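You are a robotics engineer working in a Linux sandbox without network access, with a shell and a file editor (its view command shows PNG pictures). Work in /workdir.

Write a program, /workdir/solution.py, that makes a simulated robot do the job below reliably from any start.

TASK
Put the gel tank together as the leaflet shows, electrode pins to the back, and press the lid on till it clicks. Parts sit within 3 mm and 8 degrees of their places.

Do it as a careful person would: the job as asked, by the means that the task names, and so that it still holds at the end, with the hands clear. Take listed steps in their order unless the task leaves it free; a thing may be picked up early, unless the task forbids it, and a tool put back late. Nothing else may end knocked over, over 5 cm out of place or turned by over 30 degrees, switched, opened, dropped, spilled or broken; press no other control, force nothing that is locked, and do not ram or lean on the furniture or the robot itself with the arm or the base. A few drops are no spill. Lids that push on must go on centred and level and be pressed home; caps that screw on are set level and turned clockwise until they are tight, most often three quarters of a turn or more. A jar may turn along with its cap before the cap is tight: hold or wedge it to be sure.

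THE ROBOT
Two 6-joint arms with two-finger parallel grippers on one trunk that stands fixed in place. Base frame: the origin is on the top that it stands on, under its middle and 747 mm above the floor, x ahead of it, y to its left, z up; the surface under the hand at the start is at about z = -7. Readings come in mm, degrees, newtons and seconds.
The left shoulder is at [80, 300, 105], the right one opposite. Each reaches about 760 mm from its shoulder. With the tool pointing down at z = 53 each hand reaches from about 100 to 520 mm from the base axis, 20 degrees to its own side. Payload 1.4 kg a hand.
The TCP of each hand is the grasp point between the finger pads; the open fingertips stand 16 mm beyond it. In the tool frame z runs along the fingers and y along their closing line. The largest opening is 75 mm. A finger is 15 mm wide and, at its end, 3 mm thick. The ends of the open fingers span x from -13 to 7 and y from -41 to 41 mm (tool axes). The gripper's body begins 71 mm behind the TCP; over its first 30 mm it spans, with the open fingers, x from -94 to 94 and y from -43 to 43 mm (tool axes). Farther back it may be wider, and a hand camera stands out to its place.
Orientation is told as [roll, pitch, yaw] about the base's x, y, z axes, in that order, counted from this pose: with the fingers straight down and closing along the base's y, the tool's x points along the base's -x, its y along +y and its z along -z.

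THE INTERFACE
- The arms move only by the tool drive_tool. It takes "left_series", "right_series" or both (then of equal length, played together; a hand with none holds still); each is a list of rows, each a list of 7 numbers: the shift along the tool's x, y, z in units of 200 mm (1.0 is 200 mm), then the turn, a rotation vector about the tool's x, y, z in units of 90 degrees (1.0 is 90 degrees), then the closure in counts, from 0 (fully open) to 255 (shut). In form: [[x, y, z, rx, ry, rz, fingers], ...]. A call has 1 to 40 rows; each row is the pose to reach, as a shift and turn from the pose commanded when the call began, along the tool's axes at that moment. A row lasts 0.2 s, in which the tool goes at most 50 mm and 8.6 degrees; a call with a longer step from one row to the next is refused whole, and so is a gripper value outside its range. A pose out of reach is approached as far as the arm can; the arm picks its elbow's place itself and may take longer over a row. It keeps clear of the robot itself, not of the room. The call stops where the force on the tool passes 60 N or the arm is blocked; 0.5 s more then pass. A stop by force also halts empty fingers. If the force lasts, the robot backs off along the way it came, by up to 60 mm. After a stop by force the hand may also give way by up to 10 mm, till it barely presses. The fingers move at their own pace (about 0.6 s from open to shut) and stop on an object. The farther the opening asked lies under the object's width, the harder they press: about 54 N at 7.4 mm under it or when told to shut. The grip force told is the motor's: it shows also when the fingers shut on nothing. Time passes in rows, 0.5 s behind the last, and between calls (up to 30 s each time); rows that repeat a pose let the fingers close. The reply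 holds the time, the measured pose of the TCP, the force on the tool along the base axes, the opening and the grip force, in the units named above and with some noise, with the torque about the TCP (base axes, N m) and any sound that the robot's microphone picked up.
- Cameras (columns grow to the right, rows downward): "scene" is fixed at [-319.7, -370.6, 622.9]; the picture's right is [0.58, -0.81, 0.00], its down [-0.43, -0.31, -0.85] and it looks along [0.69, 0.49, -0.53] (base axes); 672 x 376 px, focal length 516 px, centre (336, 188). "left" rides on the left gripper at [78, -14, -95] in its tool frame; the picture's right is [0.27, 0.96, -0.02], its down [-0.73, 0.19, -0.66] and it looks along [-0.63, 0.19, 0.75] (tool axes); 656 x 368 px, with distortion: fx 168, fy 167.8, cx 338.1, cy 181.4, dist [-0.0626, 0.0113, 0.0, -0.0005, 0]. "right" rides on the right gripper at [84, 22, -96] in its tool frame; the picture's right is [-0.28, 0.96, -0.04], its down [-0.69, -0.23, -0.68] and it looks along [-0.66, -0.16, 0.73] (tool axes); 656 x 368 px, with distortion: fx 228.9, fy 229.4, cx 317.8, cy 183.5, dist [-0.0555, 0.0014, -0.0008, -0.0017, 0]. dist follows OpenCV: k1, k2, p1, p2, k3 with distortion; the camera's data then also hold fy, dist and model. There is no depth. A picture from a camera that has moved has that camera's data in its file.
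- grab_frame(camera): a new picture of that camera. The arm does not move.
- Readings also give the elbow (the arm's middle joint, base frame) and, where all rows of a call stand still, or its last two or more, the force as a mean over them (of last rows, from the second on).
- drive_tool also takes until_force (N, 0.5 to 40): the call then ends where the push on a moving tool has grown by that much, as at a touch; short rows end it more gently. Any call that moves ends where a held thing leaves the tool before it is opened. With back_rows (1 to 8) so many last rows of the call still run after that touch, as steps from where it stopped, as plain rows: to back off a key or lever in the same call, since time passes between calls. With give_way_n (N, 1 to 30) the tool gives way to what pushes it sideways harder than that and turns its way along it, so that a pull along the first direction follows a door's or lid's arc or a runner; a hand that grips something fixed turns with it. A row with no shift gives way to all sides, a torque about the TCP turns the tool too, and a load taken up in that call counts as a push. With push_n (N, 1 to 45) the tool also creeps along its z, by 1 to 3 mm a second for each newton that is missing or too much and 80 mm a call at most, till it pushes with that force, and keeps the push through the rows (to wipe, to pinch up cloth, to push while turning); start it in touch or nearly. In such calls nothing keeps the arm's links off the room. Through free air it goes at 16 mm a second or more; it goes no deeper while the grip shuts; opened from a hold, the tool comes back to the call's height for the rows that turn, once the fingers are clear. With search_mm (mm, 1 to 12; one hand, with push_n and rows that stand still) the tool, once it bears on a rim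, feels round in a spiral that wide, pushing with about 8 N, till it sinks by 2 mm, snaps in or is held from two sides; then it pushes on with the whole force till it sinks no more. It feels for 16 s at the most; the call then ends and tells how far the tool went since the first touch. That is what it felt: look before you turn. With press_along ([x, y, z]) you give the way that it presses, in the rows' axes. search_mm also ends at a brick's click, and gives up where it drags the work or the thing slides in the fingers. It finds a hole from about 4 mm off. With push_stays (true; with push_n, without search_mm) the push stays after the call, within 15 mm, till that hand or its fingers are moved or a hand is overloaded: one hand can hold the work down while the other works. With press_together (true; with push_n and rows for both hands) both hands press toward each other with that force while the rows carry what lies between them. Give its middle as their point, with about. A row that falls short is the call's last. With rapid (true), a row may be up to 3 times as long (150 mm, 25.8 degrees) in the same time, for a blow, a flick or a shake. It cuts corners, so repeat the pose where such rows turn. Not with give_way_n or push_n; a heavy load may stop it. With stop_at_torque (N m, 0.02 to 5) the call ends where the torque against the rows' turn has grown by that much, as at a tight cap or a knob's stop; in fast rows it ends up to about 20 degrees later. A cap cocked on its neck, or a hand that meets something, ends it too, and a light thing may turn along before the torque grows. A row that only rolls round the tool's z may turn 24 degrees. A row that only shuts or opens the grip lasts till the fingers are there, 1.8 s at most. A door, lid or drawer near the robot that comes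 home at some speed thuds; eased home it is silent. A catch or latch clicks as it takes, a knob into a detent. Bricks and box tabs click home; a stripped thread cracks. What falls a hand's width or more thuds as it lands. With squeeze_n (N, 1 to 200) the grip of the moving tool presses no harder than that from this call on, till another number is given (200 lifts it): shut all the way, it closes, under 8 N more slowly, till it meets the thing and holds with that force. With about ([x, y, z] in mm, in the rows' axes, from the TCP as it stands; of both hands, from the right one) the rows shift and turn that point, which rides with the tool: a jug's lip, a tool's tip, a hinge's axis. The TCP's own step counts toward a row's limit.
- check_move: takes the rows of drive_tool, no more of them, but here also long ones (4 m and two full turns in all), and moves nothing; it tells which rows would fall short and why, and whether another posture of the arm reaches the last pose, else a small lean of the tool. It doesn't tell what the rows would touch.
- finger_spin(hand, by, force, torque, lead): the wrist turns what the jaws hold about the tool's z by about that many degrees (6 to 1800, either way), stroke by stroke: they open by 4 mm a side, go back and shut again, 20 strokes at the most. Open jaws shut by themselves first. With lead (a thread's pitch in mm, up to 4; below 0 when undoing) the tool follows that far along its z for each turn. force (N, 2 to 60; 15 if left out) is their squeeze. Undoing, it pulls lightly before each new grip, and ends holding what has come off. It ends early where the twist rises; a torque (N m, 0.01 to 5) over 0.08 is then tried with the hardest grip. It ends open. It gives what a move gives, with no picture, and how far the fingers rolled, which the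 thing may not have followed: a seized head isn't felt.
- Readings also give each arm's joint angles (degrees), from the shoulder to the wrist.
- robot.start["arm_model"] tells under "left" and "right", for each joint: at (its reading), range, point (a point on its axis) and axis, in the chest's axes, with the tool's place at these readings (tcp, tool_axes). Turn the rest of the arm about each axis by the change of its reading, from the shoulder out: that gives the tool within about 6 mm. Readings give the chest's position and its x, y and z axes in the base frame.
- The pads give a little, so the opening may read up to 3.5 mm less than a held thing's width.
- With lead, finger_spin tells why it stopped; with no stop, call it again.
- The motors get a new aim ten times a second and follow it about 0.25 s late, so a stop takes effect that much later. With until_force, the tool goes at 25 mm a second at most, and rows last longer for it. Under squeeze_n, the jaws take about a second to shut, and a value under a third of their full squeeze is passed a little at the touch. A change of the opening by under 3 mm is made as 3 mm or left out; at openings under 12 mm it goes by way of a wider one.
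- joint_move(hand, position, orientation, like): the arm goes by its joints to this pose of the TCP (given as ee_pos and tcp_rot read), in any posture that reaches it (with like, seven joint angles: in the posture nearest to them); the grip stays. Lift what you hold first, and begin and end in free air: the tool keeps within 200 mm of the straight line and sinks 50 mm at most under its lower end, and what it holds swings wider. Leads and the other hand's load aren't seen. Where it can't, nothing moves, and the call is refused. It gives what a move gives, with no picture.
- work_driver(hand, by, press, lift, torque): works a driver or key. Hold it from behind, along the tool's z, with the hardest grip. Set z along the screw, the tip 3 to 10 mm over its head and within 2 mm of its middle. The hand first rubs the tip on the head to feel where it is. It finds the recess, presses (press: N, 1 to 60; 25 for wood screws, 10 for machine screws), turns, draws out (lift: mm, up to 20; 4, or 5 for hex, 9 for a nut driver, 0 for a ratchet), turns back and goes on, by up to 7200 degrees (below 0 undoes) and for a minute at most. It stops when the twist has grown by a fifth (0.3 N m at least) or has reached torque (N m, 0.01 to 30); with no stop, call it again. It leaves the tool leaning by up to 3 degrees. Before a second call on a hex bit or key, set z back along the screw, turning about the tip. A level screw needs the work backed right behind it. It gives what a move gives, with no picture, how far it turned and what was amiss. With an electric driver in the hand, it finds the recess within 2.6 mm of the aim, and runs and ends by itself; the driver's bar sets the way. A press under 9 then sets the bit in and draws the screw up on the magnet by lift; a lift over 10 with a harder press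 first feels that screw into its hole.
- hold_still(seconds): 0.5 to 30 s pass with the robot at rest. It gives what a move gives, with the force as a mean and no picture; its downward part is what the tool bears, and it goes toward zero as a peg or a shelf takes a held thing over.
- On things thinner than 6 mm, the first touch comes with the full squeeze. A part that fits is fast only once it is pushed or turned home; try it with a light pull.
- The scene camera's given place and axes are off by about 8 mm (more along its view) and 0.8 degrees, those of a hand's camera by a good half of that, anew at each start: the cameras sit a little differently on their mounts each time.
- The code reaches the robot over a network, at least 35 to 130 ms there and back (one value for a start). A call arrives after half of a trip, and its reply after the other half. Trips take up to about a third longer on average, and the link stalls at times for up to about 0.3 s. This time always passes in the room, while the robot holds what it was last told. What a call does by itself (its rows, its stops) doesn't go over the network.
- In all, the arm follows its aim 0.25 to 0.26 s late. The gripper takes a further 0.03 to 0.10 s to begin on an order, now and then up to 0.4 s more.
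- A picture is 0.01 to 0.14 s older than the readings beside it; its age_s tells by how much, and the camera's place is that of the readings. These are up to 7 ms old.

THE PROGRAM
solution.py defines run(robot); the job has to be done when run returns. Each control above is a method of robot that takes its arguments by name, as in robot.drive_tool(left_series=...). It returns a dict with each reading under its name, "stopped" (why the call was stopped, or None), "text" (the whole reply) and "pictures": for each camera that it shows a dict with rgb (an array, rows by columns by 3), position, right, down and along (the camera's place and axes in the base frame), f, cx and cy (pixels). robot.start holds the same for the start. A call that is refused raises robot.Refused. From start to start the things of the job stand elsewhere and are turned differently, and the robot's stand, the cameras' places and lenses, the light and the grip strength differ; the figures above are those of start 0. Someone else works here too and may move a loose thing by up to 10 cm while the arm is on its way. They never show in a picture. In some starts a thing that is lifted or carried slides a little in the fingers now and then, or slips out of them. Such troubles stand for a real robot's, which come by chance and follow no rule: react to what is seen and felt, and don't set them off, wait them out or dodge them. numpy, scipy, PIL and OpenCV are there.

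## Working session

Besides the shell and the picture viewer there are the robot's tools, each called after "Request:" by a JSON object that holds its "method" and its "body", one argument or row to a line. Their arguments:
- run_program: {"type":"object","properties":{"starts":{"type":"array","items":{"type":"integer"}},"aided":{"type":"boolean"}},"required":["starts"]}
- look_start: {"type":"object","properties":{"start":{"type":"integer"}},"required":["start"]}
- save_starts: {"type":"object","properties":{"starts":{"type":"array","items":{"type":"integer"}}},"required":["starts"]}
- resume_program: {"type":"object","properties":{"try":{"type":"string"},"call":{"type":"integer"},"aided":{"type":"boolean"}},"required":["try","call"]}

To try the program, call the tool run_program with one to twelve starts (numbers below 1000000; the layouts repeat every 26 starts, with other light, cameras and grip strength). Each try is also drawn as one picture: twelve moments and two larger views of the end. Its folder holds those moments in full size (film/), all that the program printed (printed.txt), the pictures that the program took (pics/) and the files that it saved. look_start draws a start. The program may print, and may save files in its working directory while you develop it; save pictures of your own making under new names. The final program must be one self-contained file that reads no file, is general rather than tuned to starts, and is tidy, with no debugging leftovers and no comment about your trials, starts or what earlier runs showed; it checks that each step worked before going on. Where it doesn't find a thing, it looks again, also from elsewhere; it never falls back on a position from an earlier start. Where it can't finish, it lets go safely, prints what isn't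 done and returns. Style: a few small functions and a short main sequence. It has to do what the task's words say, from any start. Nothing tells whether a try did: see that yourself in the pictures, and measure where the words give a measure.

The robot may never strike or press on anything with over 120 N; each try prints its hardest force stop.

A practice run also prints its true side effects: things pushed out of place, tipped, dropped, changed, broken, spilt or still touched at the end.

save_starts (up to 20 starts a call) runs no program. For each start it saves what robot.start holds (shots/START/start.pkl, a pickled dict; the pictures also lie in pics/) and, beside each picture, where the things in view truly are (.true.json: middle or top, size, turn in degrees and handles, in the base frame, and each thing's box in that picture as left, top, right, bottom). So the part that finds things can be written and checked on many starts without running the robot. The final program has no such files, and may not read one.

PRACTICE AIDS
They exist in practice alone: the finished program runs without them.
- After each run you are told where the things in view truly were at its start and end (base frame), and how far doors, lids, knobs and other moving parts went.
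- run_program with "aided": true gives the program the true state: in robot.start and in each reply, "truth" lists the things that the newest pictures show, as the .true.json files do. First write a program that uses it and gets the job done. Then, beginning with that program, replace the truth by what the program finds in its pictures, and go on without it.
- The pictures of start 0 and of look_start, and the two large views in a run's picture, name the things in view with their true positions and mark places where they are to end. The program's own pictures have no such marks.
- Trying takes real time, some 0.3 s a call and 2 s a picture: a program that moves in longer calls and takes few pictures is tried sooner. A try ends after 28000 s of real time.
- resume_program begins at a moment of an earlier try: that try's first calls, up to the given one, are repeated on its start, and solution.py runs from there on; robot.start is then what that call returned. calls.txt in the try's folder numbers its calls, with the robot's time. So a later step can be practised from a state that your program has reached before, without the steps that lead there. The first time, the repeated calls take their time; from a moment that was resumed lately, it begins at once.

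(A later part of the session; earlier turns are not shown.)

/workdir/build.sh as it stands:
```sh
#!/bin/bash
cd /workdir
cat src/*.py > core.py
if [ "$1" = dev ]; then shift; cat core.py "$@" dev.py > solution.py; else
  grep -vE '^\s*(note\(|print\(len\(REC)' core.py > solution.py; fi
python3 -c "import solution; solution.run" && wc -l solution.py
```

```bash
cd /workdir && grep -c stuck runs/039_*/notes.txt; grep -h -E "down -3.* (tray|lid)" runs/039_*/notes.txt | sed -E 's/ +/ /g' | cut -c1-150; cp -r src keep/src039; ./build.sh; cp solution.py keep/solution039.py; awk 'length>100' solution.py | wc -l; grep -n -E "note|truth|open\(|pickle" solution.py; python3 -m pyflakes solution.py 2>&1 | head; cat src/2_vision.py
```

```text
runs/039_start16/notes.txt:3
runs/039_start167/notes.txt:1
runs/039_start168/notes.txt:3
runs/039_start172/notes.txt:0
173 down -3 creep tray sc 0.63 at [ 0.7 0.5 5.0 0.3 -0.5 0.0] op 51.1 F [ 3.3 -3.3 2.9] hand [-0.1 0.1 0.4 0.4 0.1 -0.1]
174 down -3 steady tray sc 0.63 at [ 1.8 -0.4 4.3 0.1 -0.8 -0.0] op 51.1 F [-1.7 2.8 1.0] hand [-0.1 0.1 0.4 0.4 0.1 -0.1]
179 down -3 creep tray sc 0.63 at [ 1.1 0.1 5.3 0.3 -0.4 -0.0] op 51.1 F [ 0.7 -2.7 3.6] hand [-0.1 0.1 0.4 0.4 0.0 -0.1]
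180 down -3 steady tray sc 0.63 at [ 1.1 0.4 5.1 0.2 -0.8 -0.2] op 51.1 F [ 1.7 -1.9 1.1] hand [-0.1 0.1 0.4 0.4 0.0 -0.1]
185 down -3 creep tray sc 0.62 at [ 0.8 1.1 5.8 0.7 -0.4 -0.0] op 51.1 F [-0.6 -0.1 1.9] hand [-0.1 0.1 0.4 0.5 -0.0 -0.1]
186 down -3 steady tray sc 0.62 at [ 0.7 0.4 5.8 0.7 -0.2 0.0] op 51.1 F [ 0.7 -1.7 2.4] hand [-0.1 0.1 0.4 0.5 -0.0 -0.1]
191 down -3 creep tray sc 0.64 at [-0.5 1.0 1.0 0.3 0.1 -0.1] op 51.1 F [ 1.3 -1.9 1.3] hand [-0.1 0.1 0.4 0.5 0.0 -0.1]
437 down -3 creep lid sc 0.75 at [ 0.1 -1.3 0.9 -0.1 0.2 -0.1] op 51.4 F [1.1 0.8 1.4] hand [-0.2 0.1 0.0 -0.4 0.1 -0.2]
175 down -3 creep tray sc 0.65 at [-0.0 2.4 5.1 0.8 -0.2 0.2] op 51.0 F [-0.5 1.6 1.7] hand [-0.1 0.3 -0.1 0.2 0.1 -0.3]
176 down -3 steady tray sc 0.65 at [-1.2 2.7 4.9 0.9 -0.2 0.3] op 51.0 F [-0.5 -0.5 2.5] hand [-0.1 0.3 -0.1 0.2 0.1 -0.3]
183 down -3 creep tray sc 0.68 at [-0.7 0.6 0.5 0.0 -0.1 0.2] op 51.0 F [ 1.4 -1.2 1.9] hand [-0.1 0.3 -0.1 0.2 0.2 -0.3]
445 down -3 creep lid sc 0.79 at [-0.3 0.7 1.2 0.2 0.2 -0.1] op 51.0 F [0.8 2.0 2.8] hand [-0.1 0.2 0.0 0.2 -0.5 0.0]
165 down -3 creep tray sc 0.72 at [ 1.5 1.1 5.8 0.5 -0.6 -0.2] op 54.7 F [ 5.2 -5.4 4.3] hand [-0.0 0.2 -0.1 0.0 0.1 -0.3]
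166 down -3 steady tray sc 0.72 at [ 3.5 0.6 4.8 0.3 -1.1 -0.0] op 54.7 F [ 2.0 -2.0 2.9] hand [-0.0 0.2 -0.1 0.0 0.1 -0.3]
171 down -3 creep tray sc 0.71 at [ 1.6 0.3 5.4 0.5 -0.7 0.1] op 54.7 F [ 3.2 -4.4 2.6] hand [-0.0 0.2 -0.0 0.0 0.2 -0.3]
172 down -3 steady tray sc 0.71 at [ 2.3 0.4 4.7 0.5 -1.0 0.1] op 54.7 F [-0.8 0.7 1.1] hand [-0.0 0.2 -0.0 0.0 0.2 -0.3]
181 down -3 creep tray sc 0.72 at [ 0.8 -0.5 5.5 0.3 -0.5 0.1] op 54.7 F [ 1.3 -1.2 2.9] hand [-0.0 0.2 -0.1 0.1 0.1 -0.3]
182 down -3 steady tray sc 0.72 at [ 1.2 0.2 5.3 0.8 -0.6 0.1] op 54.7 F [-1.4 1.0 0.4] hand [-0.0 0.2 -0.1 0.1 0.1 -0.3]
193 down -3 creep tray sc 0.73 at [-0.2 0.5 1.3 0.2 -0.2 -0.1] op 54.7 F [ 1.2 -1.3 1.9] hand [ 1.7 0.1 4.5 0.3 0.0 -0.4]
443 down -3 creep lid sc 0.79 at [-0.6 0.4 2.0 -0.0 0.1 -0.1] op 55.1 F [-0.9 0.7 -0.5] hand [ 0.1 -0.2 5.8 -0.3 -3.1 0.4]
486 down -3 creep lid sc 0.74 at [ 0.0 0.5 0.6 0.3 0.1 -0.0] op 55.4 F [-0.6 0.7 0.7] hand [-0.0 0.3 -0.0 -0.0 -0.3 0.1]
167 down -3 creep tray sc 0.73 at [ 0.2 0.3 1.1 0.2 -0.3 -0.2] op 51.0 F [ 2.8 -2.8 2.5] hand [ 2.3 0.2 10.0 -0.0 -1.7 -0.5]
425 down -3 creep lid sc 0.74 at [-0.3 -2.7 2.8 -0.3 0.3 0.1] op 51.2 F [1.8 1.9 2.2] hand [ 0.2 0.1 6.7 -0.0 3.1 0.3]
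1489 solution.py
0
1211:    def is_open(spot):
1223:                   if not (is_open(spot) and is_clear(spot, grip))]
1227:            costs[spot, grip if is_open(spot) else slice(None)] = np.inf
python3.13: No module named pyflakes
# ---------------------------------------------------------------- pictures

Match = namedtuple("Match", "pose weight pull score")
SWELL = 0.2


class View:
    """A picture with its lens; pose is the camera's place in the kit's frame, once known."""

    def __init__(self, picture):
        self.picture = picture
        self.rgb = cv2.GaussianBlur(np.asarray(picture["rgb"], np.float32), (0, 0), 0.5)
        self.slopes = [cv2.Scharr(self.rgb, -1, *order) / 32 for order in ((1, 0), (0, 1))]
        self.faint = max(5.0, 2.5 * float(np.median(norm(self.slopes[0], axis=2))))
        self.free = np.zeros(self.rgb.shape[:2], np.uint8)
        self.free[3:-3, 3:-3] = 1
        self.known, self.pose = np.zeros_like(self.free), None

    def project(self, points):
        """The pixels of points given in the camera's frame."""
        lens = self.picture
        k1, k2, p1, p2, k3 = map(float, lens["dist"])
        depth = np.maximum(points[..., 2], 0.01)
        x, y = points[..., 0] / depth, points[..., 1] / depth
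        r2 = np.minimum(x * x + y * y, 5)
        bend = 1 + r2 * (k1 + r2 * (k2 + r2 * k3)) + np.clip(2 * (p1 * y + p2 * x), -0.1, 0.1)
        return np.stack([(x * bend + p2 * r2) * lens["f"] + lens["cx"] - 0.5,
                         (y * bend + p1 * r2) * lens["fy"] + lens["cy"] - 0.5], -1)

    def cells(self, points):
        """Row and column of each point, and whether the picture shows that pixel."""
        last = np.array(self.free.shape[::-1]) - 1
        column, row = np.moveaxis(np.clip(self.project(points) + 0.5, 0, last).astype(int), -1, 0)
        central = points[..., 0] ** 2 + points[..., 1] ** 2 < 4 * points[..., 2].clip(0) ** 2
        return row, column, central & (self.free[row, column] > 0)

    def across(self, points, along):
        """The normals, in the picture, of edges through these points."""
        return unit(self.project(points + along) - self.project(points))[..., ::-1] * [-1, 1]

    def cover(self, shape, placed):
        """Mark the pixels that a shape, placed in the camera's frame, covers."""
        points = moved(placed, shape.skin)
        for planes in shape.opaque:
            own = (shape.distance(shape.skin, planes[None]) < 0.1) & (points[:, 2] > 5)
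            outline = cv2.convexHull(self.project(points[own]).astype(np.int32))
            cv2.fillConvexPoly(self.free, outline, 0)
            cv2.polylines(self.free, [outline], True, 0, 5)

    def edges_near(self, pixels, normals, reach):
        """Offsets and strengths of the clearest edges that cross each pixel's normal."""
        steps = np.arange(-reach - 1, reach + 1.1, 0.5)
        along = normals[:, ::-1] * [1, -1]
        spots = [(pixels + shift * along)[:, None] + steps[:, None] * normals[:, None]
                 for shift in (-1.2, 0, 1.2)]
        slopes = np.mean([[cv2.remap(slope, spot.astype(np.float32), None, cv2.INTER_CUBIC)
                           for slope in self.slopes] for spot in spots], 0)
        rise, skew = (norm(np.einsum("dmkc,md->mkc", slopes, way), axis=2)
                      for way in (normals, along))
        before, here, after = rise[:, :-2], rise[:, 1:-1], rise[:, 2:]
        peak = (here >= before) & (here > after) & (skew[:, 1:-1] < 0.5 * here)
        strength = peak * here ** 2 / (here ** 2 + self.faint ** 2)
        strength *= np.sqrt(here / (cv2.dilate(here, np.ones((1, 13))) + 1e-9))
        offset = steps[1:-1] + peak * (after - before) / (4 * abs(2 * here - before - after) + 1e-9)
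        best = np.argsort(-strength, axis=1)[:, :2 + reach // 3]
        return np.take_along_axis(offset, best, 1), np.take_along_axis(strength, best, 1)

    def edge_maps(self):
        """For twelve directions, how much unexplained edge stands out near each pixel."""
        x, y = self.slopes * (1 - cv2.dilate(self.known, np.ones((5, 5))))[..., None]
        xx, yy, xy = (cv2.GaussianBlur(p.sum(2), (0, 0), 0.8) for p in (x * x, y * y, x * y))
        maps = []
        for angle in np.radians(np.arange(0, 360, 30)):
            edge = ((xx - yy) * np.cos(angle) + 2 * xy * np.sin(angle)) / (
                xx + yy + 1.5 * self.faint ** 2)
            edge = cv2.dilate(np.float32(edge.clip(0) ** 2), np.ones((3, 3)))
            maps.append(cv2.GaussianBlur(edge, (0, 0), 1.5) - 0.6 * cv2.blur(edge, (25, 25)))
        return np.array(maps, np.float16)

    def colours(self):
        """How well each pixel fits each paint, judged against the board's own colour."""
        board = np.stack(grid(range(-320, 321, 10), range(-140, 141, 10), 0), 1)
        row, column, seen = self.cells(moved(inv(self.pose), board))
        ground = np.median(self.rgb[row[seen], column[seen]], 0) if seen.any() else 128
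        red, _, blue = np.moveaxis((self.rgb + 8) / (ground + 8), 2, 0)
        cream = ramp(red / blue, 1.04, 1.14) * ramp(red, 0.55, 0.85)
        return dict(vivid_colours(self.rgb), white=np.maximum(ramp(red, 1.1, 1.5), cream),
                    black=ramp(np.maximum(red, blue), 0.85, 0.5), blue=ramp(blue / red, 1.1, 1.35))


def vivid_colours(rgb):
    """Maps of red, and of warm: orange, brass, yellow or green."""
    hue, saturation, value = np.moveaxis(cv2.cvtColor(rgb, cv2.COLOR_RGB2HSV), 2, 0)
    vivid = ramp(saturation * value / (value + 20), 0.2, 0.36)
    return dict(red=vivid * ramp(abs((hue + 185) % 360 - 180), 26, 16),
                warm=vivid * ramp(hue, 6, 14) * ramp(hue, 165, 150))


def pull_to_edges(offset, strength, slope, mean, cov):
    """The twist that best lays model points on picture edges, from many tries within its prior."""
    firmness = inv(cov)
    tries = np.vstack([0 * mean, RANDOM.multivariate_normal(mean, cov, 300, method="eigh")])
    widest = np.clip(np.sqrt((slope @ cov * slope).sum(1).mean()), 1, 3)
    for width, keep in zip(np.geomspace(widest, 0.8, 7), (20, 20, 10, 6, 3, 1, 1)):
        miss = offset - (tries @ slope.T)[..., None]
        like = strength * np.exp(-0.5 * (miss / width) ** 2)
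        pick = like.argmax(2)[..., None]
        miss, like = (np.take_along_axis(a, pick, 2)[..., 0] for a in (miss, like))
        back = (mean - tries) @ firmness
        best = np.argsort((back * (mean - tries)).sum(1) - 1.5 * like.sum(1))[:keep]
        weight = (slope.T * like[best, None]) @ slope
        pull = (like * miss)[best] @ slope
        step = np.linalg.solve(weight + firmness, (pull + back[best])[..., None])[..., 0]
        tries = tries[best] + step
    return tries[0], weight[0], pull[0] - weight[0] @ step[0], like[best[0]].mean()


def match(view, shape, index, expected, cov):
    """Fit the given edge points of a shape, expected at a pose in the camera's frame. Glare and
    blur make outlines swell or shrink a little; that is fitted along and then left out."""
    placed, points = expected, shape.points[index]
    nudged = np.array([*moved(twist(0.01 * np.eye(6)), points),
                       points + 0.01 * unit(shape.normals.sum(0))[index]])
    cov = block_diag(cov, SWELL ** 2)
    for share in (1, 0.3):
        pixels = view.project(moved(placed, points))
        normals = view.across(moved(placed, points), turned(placed, shape.along[index]))
        slope = ((view.project(moved(placed, nudged)) - pixels) * normals).sum(2).T / 0.01
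        reach = int(np.clip(3 * share * np.sqrt((slope @ cov * slope).sum(1)).max(), 3, 24))
        step, weight, pull, score = pull_to_edges(*view.edges_near(pixels, normals, reach), slope,
                                                  np.r_[untwist(inv(placed) @ expected), 0], cov)
        placed = placed @ twist(step[:6])
    share = weight[:6, 6] / (weight[6, 6] + SWELL ** -2)
    return Match(placed, weight[:6, :6] - np.outer(share, weight[6, :6]),
                 pull[:6] - share * (pull[6] - step[6] / SWELL ** 2), score)


def visible(view, shape, placed, others=()):
    """Evenly spaced edge points of a shape that neither it nor the other shapes hide."""
    eye, points = inv(placed)[:3, 3], moved(placed, shape.points)
    row, column, seen = view.cells(points)
    sideways = abs((unit(shape.points - eye) * shape.along).sum(1)) < 0.95
    index = np.flatnonzero(seen & sideways & shape.shows(eye))
    index = index[~shape.hides(shape.points[index], eye, -0.03 - shape.bevel)]
    for other, where, margin in others:
        back = inv(where)
        index = index[~other.hides(moved(back, points[index]), back[:3, 3], margin)]
    return index[np.unique(row[index] // 3 * 1000 + column[index] // 3, return_index=True)[1]]


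def edge_score(view, shape, placed, count):
    """For many poses in the camera's frame: the summed edge response, and the points in view."""
    index = np.linspace(0, len(shape.points) - 1, count).astype(int)
    points = moved(placed, shape.points[index]).astype(np.float32)
    normals = view.across(points, turned(placed, shape.along[index]).astype(np.float32))
    direction = np.rint(np.arctan2(normals[..., 1], normals[..., 0]) * 12 / np.pi).astype(int) % 12
    row, column, seen = view.cells(points)
    seen &= shape.shows(-np.einsum("nji,nj->ni", placed[:, :3, :3], placed[:, :3, 3]), index)
    return (view.edge_maps[direction, row, column] * seen).sum(1, float), seen.sum(1)


def paint_scores(views, shape, poses):
    """For each paint of a shape, the share of its points that show it; a half if none is seen."""
    scores = []
    for colour, points in shape.paint:
        hits, count = 0.25, 0.5
        for view in views:
            row, column, seen = view.cells(moved(inv(view.pose) @ poses, points))
            hits = hits + (view.colours[colour][row, column] * seen).sum(-1)
            count = count + seen.sum(-1)
        scores.append(hits / count)
    return scores


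def climb(poses, score, spread, rounds=6):
    """Improve each pose by random steps that shrink; the best comes first."""
    for size in np.geomspace(1, 0.25, rounds):
        steps = RANDOM.normal(size=(len(poses), 40, 6)) * spread * size
        steps[:, 0] = 0
        tries = poses[:, None] @ twist(steps)
        scores = score(tries.reshape(-1, 4, 4)).reshape(len(poses), -1)
        poses = tries[np.arange(len(poses)), scores.argmax(1)]
    return poses[np.argsort(-scores.max(1))]


def blobs(mask, count):
    """The pixels, as column and row, of the largest patches of a mask."""
    _, labels, stats, _ = cv2.connectedComponentsWithStats(mask.astype(np.uint8))
    largest = 1 + np.argsort(-stats[1:, cv2.CC_STAT_AREA])[:count]
    return [np.argwhere(labels == i)[:, ::-1] for i in largest if stats[i, cv2.CC_STAT_AREA] > 20]


# ---------------------------------------------------------------- what is known

class Belief:
    """A Kalman filter over the kit's place and size, the arms' errors and the parts' poses."""

    def __init__(self):
        self.mean, self.cov = np.zeros(0), np.zeros((0, 0))

    def add(self, spread):
        self.mean = np.r_[self.mean, np.zeros(len(spread))]
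        self.cov = block_diag(self.cov, np.diag(np.square(spread)))
        return slice(len(self.mean) - len(spread), len(self.mean))

    def loosen(self, span, spread, keep=1.0):
        self.mean[span] *= keep
        self.cov[span] *= keep
        self.cov[:, span] *= keep
        self.cov[span, span] += np.diag(np.square(spread))

    def linearise(self, predict, around):
        states = self.mean + np.vstack([0 * self.mean, 1e-4 * np.eye(len(self.mean))])
        twists = untwist(inv(around) @ predict(states))
        return twists[0], (twists[1:] - twists[0]).T / 1e-4

    def expect(self, predict):
        """A pose that depends on the state, with its covariance."""
        expected = predict(self.mean)
        slope = self.linearise(predict, expected)[1]
        return expected, slope @ self.cov @ slope.T

    def fuse(self, predict, found):
        prior = self.mean
        for _ in range(4):
            miss, slope = self.linearise(predict, found.pose)
            gain = self.cov @ slope.T @ inv(np.eye(6) + found.weight @ slope @ self.cov @ slope.T)
            surprise = slope @ (self.mean - prior) - miss
            self.mean = prior + gain @ (found.pull + found.weight @ surprise)
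        cov = self.cov - gain @ found.weight @ slope @ self.cov
        self.cov = (cov + cov.T) / 2
```

```bash
cd /workdir && grep -vE '^\s*note\(' src/5_find.py
```

```text
# ---------------------------------------------------------------- finding things

OVERVIEWS = [(270, 150, 30), (290, 130, 60), (270, 210, 5), (250, 60, 20), (240, 110, 0)]
SEARCH_REACH = 115
UPRIGHT = [pose()]
FALLEN = [*pose(ry=range(-90, 91, 15)), *pose(rx=(-90, -40, -20, 20, 40, 90))]


def calibrate_bracket(bench, arm, views):
    """Learn how the camera sits from the outline of the open fingers, which all views share."""
    view = View(dict(views[0].picture, rgb=np.mean([each.rgb for each in views], 0)))
    hand, eye = hand_shape(WIDEST), arm.mount[:3, 3]
    index = visible(view, hand, inv(arm.mount))
    index = index[(hand.facing(eye, index) == 1) & (hand.points[index, 2] > -56)]
    outward = unit(np.cross(hand.along[index], hand.points[index] - eye))
    outward *= np.sign((outward * hand.normals[:, index].sum(0)).sum(1))[:, None]
    tries = inv(arm.mount @ pose(*grid(range(-10, 11), range(-10, 11), range(-16, 17, 2))))
    light = np.log(view.rgb.mean(2) + 15)
    inner, outer = (light[view.cells(moved(tries, hand.points[index] + side * outward))[:2]]
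                    for side in BOTH)
    best = tries[np.tanh(3 * (outer - inner)).mean(1).argmax()]
    found = match(view, hand, index, best, np.diag([1, 1, 1, 0.1, 0.1, 0.1]))
    bench.belief.fuse(lambda state: inv(arm.lens(state)), found)
    return found.score


def find_kit(bench, arm, view):
    """Search a picture for the kit, trying each red patch as the tank's red slot."""
    belief, best = bench.belief, None
    view.cover(hand_shape(WIDEST), inv(arm.lens(belief.mean)))
    cameras = arm.camera(RANDOM.multivariate_normal(belief.mean, belief.cov, 2500, method="eigh"))
    rays = np.stack(grid(*[np.arange(-2, 2, 0.01)] * 2, 1), 1)
    slot = pose(SLOT_X, 0, RIM - 7)

    def score(slots):
        total, count = edge_score(view, KIT, slots @ inv(slot), 400)
        return total / (count + 60)

    for patch in blobs(vivid_colours(view.rgb)["red"] * view.free > 0.5, 4):
        ray = rays[norm(view.project(rays) - patch.mean(0), axis=1).argmin()]
        sight, guesses = cameras[:, :3, :3] @ ray, cameras.copy()
        guesses[:, :3, 3] = slot[:3, 3] + sight * (cameras - slot)[:, 2, 3:] / sight[:, 2:]
        slots = inv(guesses) @ slot
        slots = climb(slots[np.argsort(-score(slots))[:16]], score, [3, 3, 4, 2, 2, 2], 8)
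        for placed in slots[:3] @ inv(slot):
            index = visible(view, KIT, placed)
            if len(index) > 250:
                found = match(view, KIT, index, placed, np.diag([4, 4, 9, 1, 1, 1]))
                best = found if best is None or found.score > best.score else best
    if best is None or best.score < 0.42:
        return False
    belief.fuse(lambda state: inv(arm.camera(state)), best)
    return True


def get_bearings(bench, arm):
    """Look down from high up to calibrate the camera and find the kit."""
    def overview(x, y, heading):
        arm.send([pointing(x, arm.side * y, 185, -arm.side * heading, 15)] * 2)
        return bench.snap(arm)

    calibrate_bracket(bench, arm, [overview(*place) for place in OVERVIEWS[2::-1]])
    if not any(find_kit(bench, arm, overview(*place)) for place in OVERVIEWS):
        raise Trouble("the tank was not found")
    arm.park()


def viewpoint(bench, arm, target, turn):
    """A free pose that looks at a spot on the bench, turned about so far from the arm's line."""
    x, y = target - arm.base()
    heading, lean, back = grid(range(-90, 91, 10), range(0, 61, 5), range(110, 400, 20))
    tools = pointing(*target, 10, np.degrees(np.arctan2(y, x)) + heading, lean) @ pose(z=-back)
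    hand, cost = hand_shape(WIDEST), abs(heading - turn) + abs(lean - 15) + back / 2
    lowest = moved(tools, hand.skin[::9])[..., 2].min(1)
    usable = (arm.slack(tools) > 2) & (lowest > SAFE_HEIGHT + 5)
    return next((tool for tool in tools[usable][np.argsort(cost[usable])]
                 if bench.room(hand, bench.hand(tool)) > 10), None)


def photograph(bench, target, turns):
    """Views of a spot from several sides, by the nearer arm."""
    arm, views = min(bench.arms, key=lambda arm: norm(target - arm.base())), []
    arm.take_over()
    for turn in turns:
        tool = viewpoint(bench, arm, target, turn)
        if tool is not None:
            arm.travel(tool)
            views.append(bench.look(arm))
            discount(bench, views[-1])
    return views


def discount(bench, view):
    """Mark the edges in a view that the leaflet and the things already found explain."""
    points = [moved(LEAFLET, np.stack(grid(range(-240, 300, 3), range(-15, 300, 3), 0), 1))]
    points += [moved(where, shape.points[visible(view, shape, inv(view.pose) @ where)])
               for shape, where in bench.things()]
    view.known[view.cells(moved(inv(view.pose), np.vstack(points)))[:2]] = 1


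def likeness(views, shape, poses, count):
    """A quick measure of how well a shape fits the views at each pose."""
    edges = [edge_score(view, shape, inv(view.pose) @ poses, count) for view in views]
    (total, seen), paints = np.sum(edges, 0), paint_scores(views, shape, poses)
    return total / (seen + 0.5 * count) + (0.5 * np.mean(paints, 0) if paints else 0)


def confirm(bench, part, views, where, spread):
    """Fit a part in one view after the other. Return its pose and how well it fits them all."""
    cov, total, count = np.diag(np.square(spread)), 0, 20
    for view in sorted(views, key=lambda view: norm(view.pose[:3, 3] - where[:3, 3])):
        expected = inv(view.pose) @ where
        index = visible(view, part.shape, expected, bench.blockers(view.pose, part)[2:])
        if len(index) >= 15:
            found = match(view, part.shape, index, expected, cov)
            where, cov = view.pose @ found.pose, inv(inv(cov) + found.weight) + 0.05 * np.eye(6)
            total, count = total + found.score * len(index), count + len(index)
    return where, total / count


def distinct(poses, scores, count):
    """The best poses, leaving out those close to a better one."""
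    poses, chosen = poses[np.argsort(-scores)[:3000]], []
    while len(poses) and len(chosen) < count:
        chosen.append(poses[0])
        poses = poses[norm((poses - poses[0])[:, :3] * [25, 25, 25, 1], axis=(1, 2)) > 8]
    return np.array(chosen)


def relief(bench, but, corner):
    """A map of the height of everything on the bench, from a corner on and a millimetre a pixel."""
    heights = np.zeros((600, 600), np.float32)
    solids = [moved(where, solid) for shape, where in bench.things(but) for solid in shape.corners]
    for solid in sorted(solids, key=lambda solid: solid[:, 2].max()):
        outline = cv2.convexHull(np.int32(solid[:, :2] - corner))
        cv2.fillConvexPoly(heights, outline, solid[:, 2].max())
    return heights


def sweep(bench, part, views, stances, middle):
    """The likeliest poses of a part that lies round a spot, on the board or on other things."""
    shape, heights = part.shape, relief(bench, part, middle - 300)
    steps = np.arange(-SEARCH_REACH, SEARCH_REACH, 3.5)
    poses, scores = [], []
    for stance, turn in itertools.product(stances, range(0, 360 // len(part.turns), 6)):
        lying = pose(*RANDOM.uniform(-2, 2, 2), rz=turn) @ stance @ pose(*-shape.points.mean(0))
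        x, y = grid(steps, steps)
        skin = moved(lying, shape.skin[::1 + len(shape.skin) // 200])
        under = heights[np.int32(300 + y[:, None] + skin[:, 1]),
                        np.int32(300 + x[:, None] + skin[:, 0])]
        low, high = -skin[:, 2].min(), (under - skin[:, 2]).max(1)
        spots = np.vstack([pose(x, y, low), pose(x, y, high)[abs(high - low) > 3]])
        tries = pose(*middle) @ spots @ lying
        if shape.paint:
            tries = tries[np.argsort(-sum(paint_scores(views, shape, tries)))[:600]]
        fit = likeness(views, shape, tries, 48)
        best = np.argsort(-fit)[:100]
        poses.append(tries[best])
        scores.append(fit[best])
    return distinct(np.concatenate(poses), np.concatenate(scores), 20 + 4 * len(stances))


def search(bench, part, views, stances, middle):
    """Look for a part round a spot, in any of the stances and at any turn; None if not there."""
    shape, centre = part.shape, part.shape.points.mean(0)

    def is_vacant(where):
        return all(other.distance(moved(inv(placed) @ where, centre[None])) > 1
                   for other, placed in bench.things(part))

    rocking = 3 if stances is FALLEN or np.ptp(shape.skin[:, 0]) > 100 else 0.7
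    spread = [2, 2, rocking, rocking, rocking, 2.5]
    poses = climb(sweep(bench, part, views, stances, middle),
                  lambda tries: likeness(views, shape, tries, 150), spread)
    poses = [where for where in distinct(poses, -np.arange(len(poses)), 100) if is_vacant(where)]
    homes = [home for home in part.homes if norm(home[:2, 3] - middle) < SEARCH_REACH]
    sightings = []
    for where in homes + poses[:3 + len(stances)]:
        where, fit = confirm(bench, part, views, where, spread)
        paints = paint_scores(views, shape, where) or [1]
        if fit > 0.45 and min(paints) > 0.4 and is_vacant(where):
            sightings.append((fit + 2 * likeness(views, shape, where[None], 150)[0], where))
    return max(sightings, key=lambda sighting: sighting[0], default=(0, None))[1]


def locate(bench, parts, spots, stances=UPRIGHT):
    """Find the parts, first at the given spots, then all over the bench. Return the last views."""
    others = sorted(itertools.product((-330, -150, 0, 150, 330), (-90, 90)),
                    key=lambda other: norm(np.subtract(other, spots[0])))
    for spot in np.array([*spots, *others]):
        views = photograph(bench, spot, (-60, 0, 60))
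        for part in parts:
            if part.anchor is None and views:
                part.lay(search(bench, part, views, stances, spot))
        if all(part.anchor is not None for part in parts):
            return views
    raise Trouble(f"the {parts[0].name} was not found")


def hue_of(rgb):
    return (cv2.cvtColor(np.float32(rgb), cv2.COLOR_RGB2HSV)[..., 0] + 30) % 360 - 30


def comb_hue(comb, views):
    points = moved(comb.pose(), COMB.paint[0][1][:8])
    cells = [view.cells(moved(inv(view.pose), points)) for view in views]
    colours = [view.rgb[row, column][seen] for view, (row, column, seen) in zip(views, cells)]
    return np.median(hue_of(np.vstack(colours)[None]))


def printed_combs(view):
    """Where on the leaflet an orange, a yellow and a green stroke stand side by side."""
    up, x = np.mgrid[30:130, -260:20]
    row, column, seen = view.cells(moved(inv(view.pose) @ LEAFLET, np.stack([x, up, 0 * x], -1)))
    sheet = view.rgb[row, column]
    sheet = np.float32(200 * sheet / np.percentile(sheet, 75, (0, 1)))
    vivid, hue = seen & (vivid_colours(sheet)["warm"] > 0.9), hue_of(sheet)
    strokes = [[patch.mean(0) for patch in blobs(vivid & (low < hue) & (hue < high), 8)
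                if 70 < len(patch) < 700] for low, high in ((0, 34), (36, 70), (85, 165))]
    return [np.array(three)[:, 0] for three in itertools.product(*strokes)
            if (np.ptp(three, axis=0) < (50, 18)).all()]


def read_comb_order(bench):
    """The combs' colours from left to right on the leaflet: 0 is orange, 1 yellow, 2 green."""
    for spot, turn in itertools.product(((-130, 200), (-170, 230), (-90, 170)), (60, 0, -60)):
        for view in photograph(bench, np.array(spot), [turn]):
            orders = {tuple(np.argsort(places)) for places in printed_combs(view)}
            if len(orders) == 1:
                return orders.pop()
    raise Trouble("the leaflet could not be read")


def survey(bench):
    """Find the kit and all its parts, and sort the combs as the leaflet shows them."""
    for arm in bench.arms:
        arm.send([pose(z=45) @ arm.command @ pose(ry=-8)])
    for arm in bench.arms:
        get_bearings(bench, arm)
    locate(bench, [bench.lid], [(320, 20)])
    locate(bench, bench.electrodes, HOLDERS)
    locate(bench, [bench.tray], [(-300, 110)])
    views = locate(bench, bench.combs, [COMB_RACK[2:]])
    by_hue = sorted(bench.combs, key=lambda comb: comb_hue(comb, views))
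    bench.combs = [by_hue[colour] for colour in read_comb_order(bench)]
    locate(bench, bench.gates, [GATE_RACK[2:]])
```

```bash
cd /workdir && for d in runs/03[0-9]_*; do [ -f $d/notes.txt ] || continue; echo "${d#runs/} $(grep -E "down.* tray" $d/notes.txt | sed -E 's/\[ */[ /' | awk '{printf "%s%s(%s,%s,%s) ", $3, substr($4,1,1), $10,$11,$12}' | cut -c1-150)"; done
```

```text
031_start110 1c(-0.1,0.5,0.2) -3c(0.2,0.1,0.3) 
031_start114 1c(1.2,0.6,4.8) 1s(-0.4,0.5,0.6) -3c(-0.2,0.7,0.5) 
031_start115 1c(-0.7,-0.2,1.6) -3c(-0.3,-0.1,0.8) 
031_start17 1c(-0.7,0.0,0.7) -3c(-1.0,0.6,0.5) 
031_start25 1c(-0.0,0.3,2.1) -3c(0.2,0.0,0.4) 
031_start8 1c(-0.0,-1.1,1.4) -3c(0.0,-0.9,1.2) 
032_start1 1c(1.0,-1.3,2.8) -3c(0.5,-0.3,0.4) 
032_start110 1c(-0.3,-0.3,0.7) -3c(0.6,-0.4,-0.1) 
032_start114 1c(0.2,-0.4,0.8) -3c(0.1,-0.4,0.7) 
032_start115 1c(-0.6,-0.8,1.6) -3c(0.1,0.1,0.8) 
032_start19 1c(0.2,0.0,1.3) -3c(-0.4,-0.1,0.0) 
032_start8 1c(2.4,-0.3,5.4) 1s(2.5,0.3,5.2) 1c(-0.9,-0.5,1.6) -3c(-0.7,-0.3,1.6) 
037_start153 1c(0.2,-0.1,1.4) -3c(0.0,-0.3,0.2) 
037_start154 1c(-0.3,-0.3,2.4) -3c(-0.3,-0.0,0.5) 
037_start164 1c(0.2,-0.3,1.1) -3c(-0.1,-1.1,1.1) 
037_start167 1c(-0.4,0.1,1.0) -3c(-0.5,0.1,0.9) 
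037_start168 1c(-0.7,-0.8,1.9) -3c(-1.3,-0.5,0.9) 
037_start170 1c(0.2,0.1,1.2) -3c(0.2,-0.1,0.8) 
037_start172 1c(0.2,-0.3,3.8) 1s(-0.1,0.4,3.2) -3c(0.1,0.3,3.2) -3s(0.1,-0.0,3.4) 0c(2.3,1.6,5.7) 0s(2.1,0.9,5.3) 1c(-0.4,1.2,5.1) 1s(-0.3,1.8,4.9) 1c(-0.2,0.8,2.7
037_start173 1c(0.6,-1.4,1.8) -3c(-0.1,-0.8,0.4) 
037_start181 1c(-0.0,-0.4,2.0) -3c(0.7,-0.7,0.2) 
037_start190 1c(1.4,2.7,7.8) 1s(2.9,1.9,7.4) 1c(-1.1,-0.3,3.2) -3c(-0.3,-0.3,2.6) -3s(0.2,-0.3,2.2) 1c(-0.1,0.4,7.8) 1s(0.8,0.5,7.6) 1c(0.3,0.5,7.9) 1s(1.0,0.6,7.6
037_start193 1c(-0.2,-0.2,0.6) -3c(-0.2,-0.2,0.5) 
037_start207 1c(-0.3,-0.4,1.8) -3c(-0.3,0.0,0.3) 
038_start155 1c(0.7,0.6,5.2) -3c(-0.3,0.4,3.4) -3s(-0.4,0.2,1.0) 
038_start172 1c(-0.3,-0.1,5.6) -3c(-1.0,0.8,5.6) -3s(-0.2,0.2,5.7) 1c(1.2,-1.7,5.4) -3c(0.1,-0.7,5.2) -3s(0.3,-0.5,5.2) 1c(3.0,1.3,6.3) -3c(3.5,1.0,6.0) -3s(3.7,2.
038_start190 1c(0.1,-0.4,2.8) -3c(-0.0,-0.2,0.7) 
038_start207 1c(0.4,0.4,1.5) -3c(0.6,0.2,0.4) 
039_start16 1c(0.9,0.2,5.2) -3c(0.7,0.5,5.0) -3s(1.8,-0.4,4.3) 1c(1.1,-0.0,5.4) -3c(1.1,0.1,5.3) -3s(1.1,0.4,5.1) 1c(0.9,0.9,6.0) -3c(0.8,1.1,5.8) -3s(0.7,0.4,5.8
039_start167 1c(0.3,2.0,5.6) -3c(-0.0,2.4,5.1) -3s(-1.2,2.7,4.9) 1c(-0.6,0.1,0.8) -3c(-0.7,0.6,0.5) 
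039_start168 1c(1.3,0.8,5.7) -3c(1.5,1.1,5.8) -3s(3.5,0.6,4.8) 1c(1.7,0.5,5.7) -3c(1.6,0.3,5.4) -3s(2.3,0.4,4.7) 1c(1.1,-0.8,5.8) -3c(0.8,-0.5,5.5) -3s(1.2,0.2,5.3
039_start172 1c(-0.1,0.5,1.0) -3c(0.2,0.3,1.1) 
```

```bash
cd /workdir && ./build.sh && cmp solution.py keep/solution039.py && grep -c -E "note\(|_Rec" solution.py
```

```text
1489 solution.py
0
```

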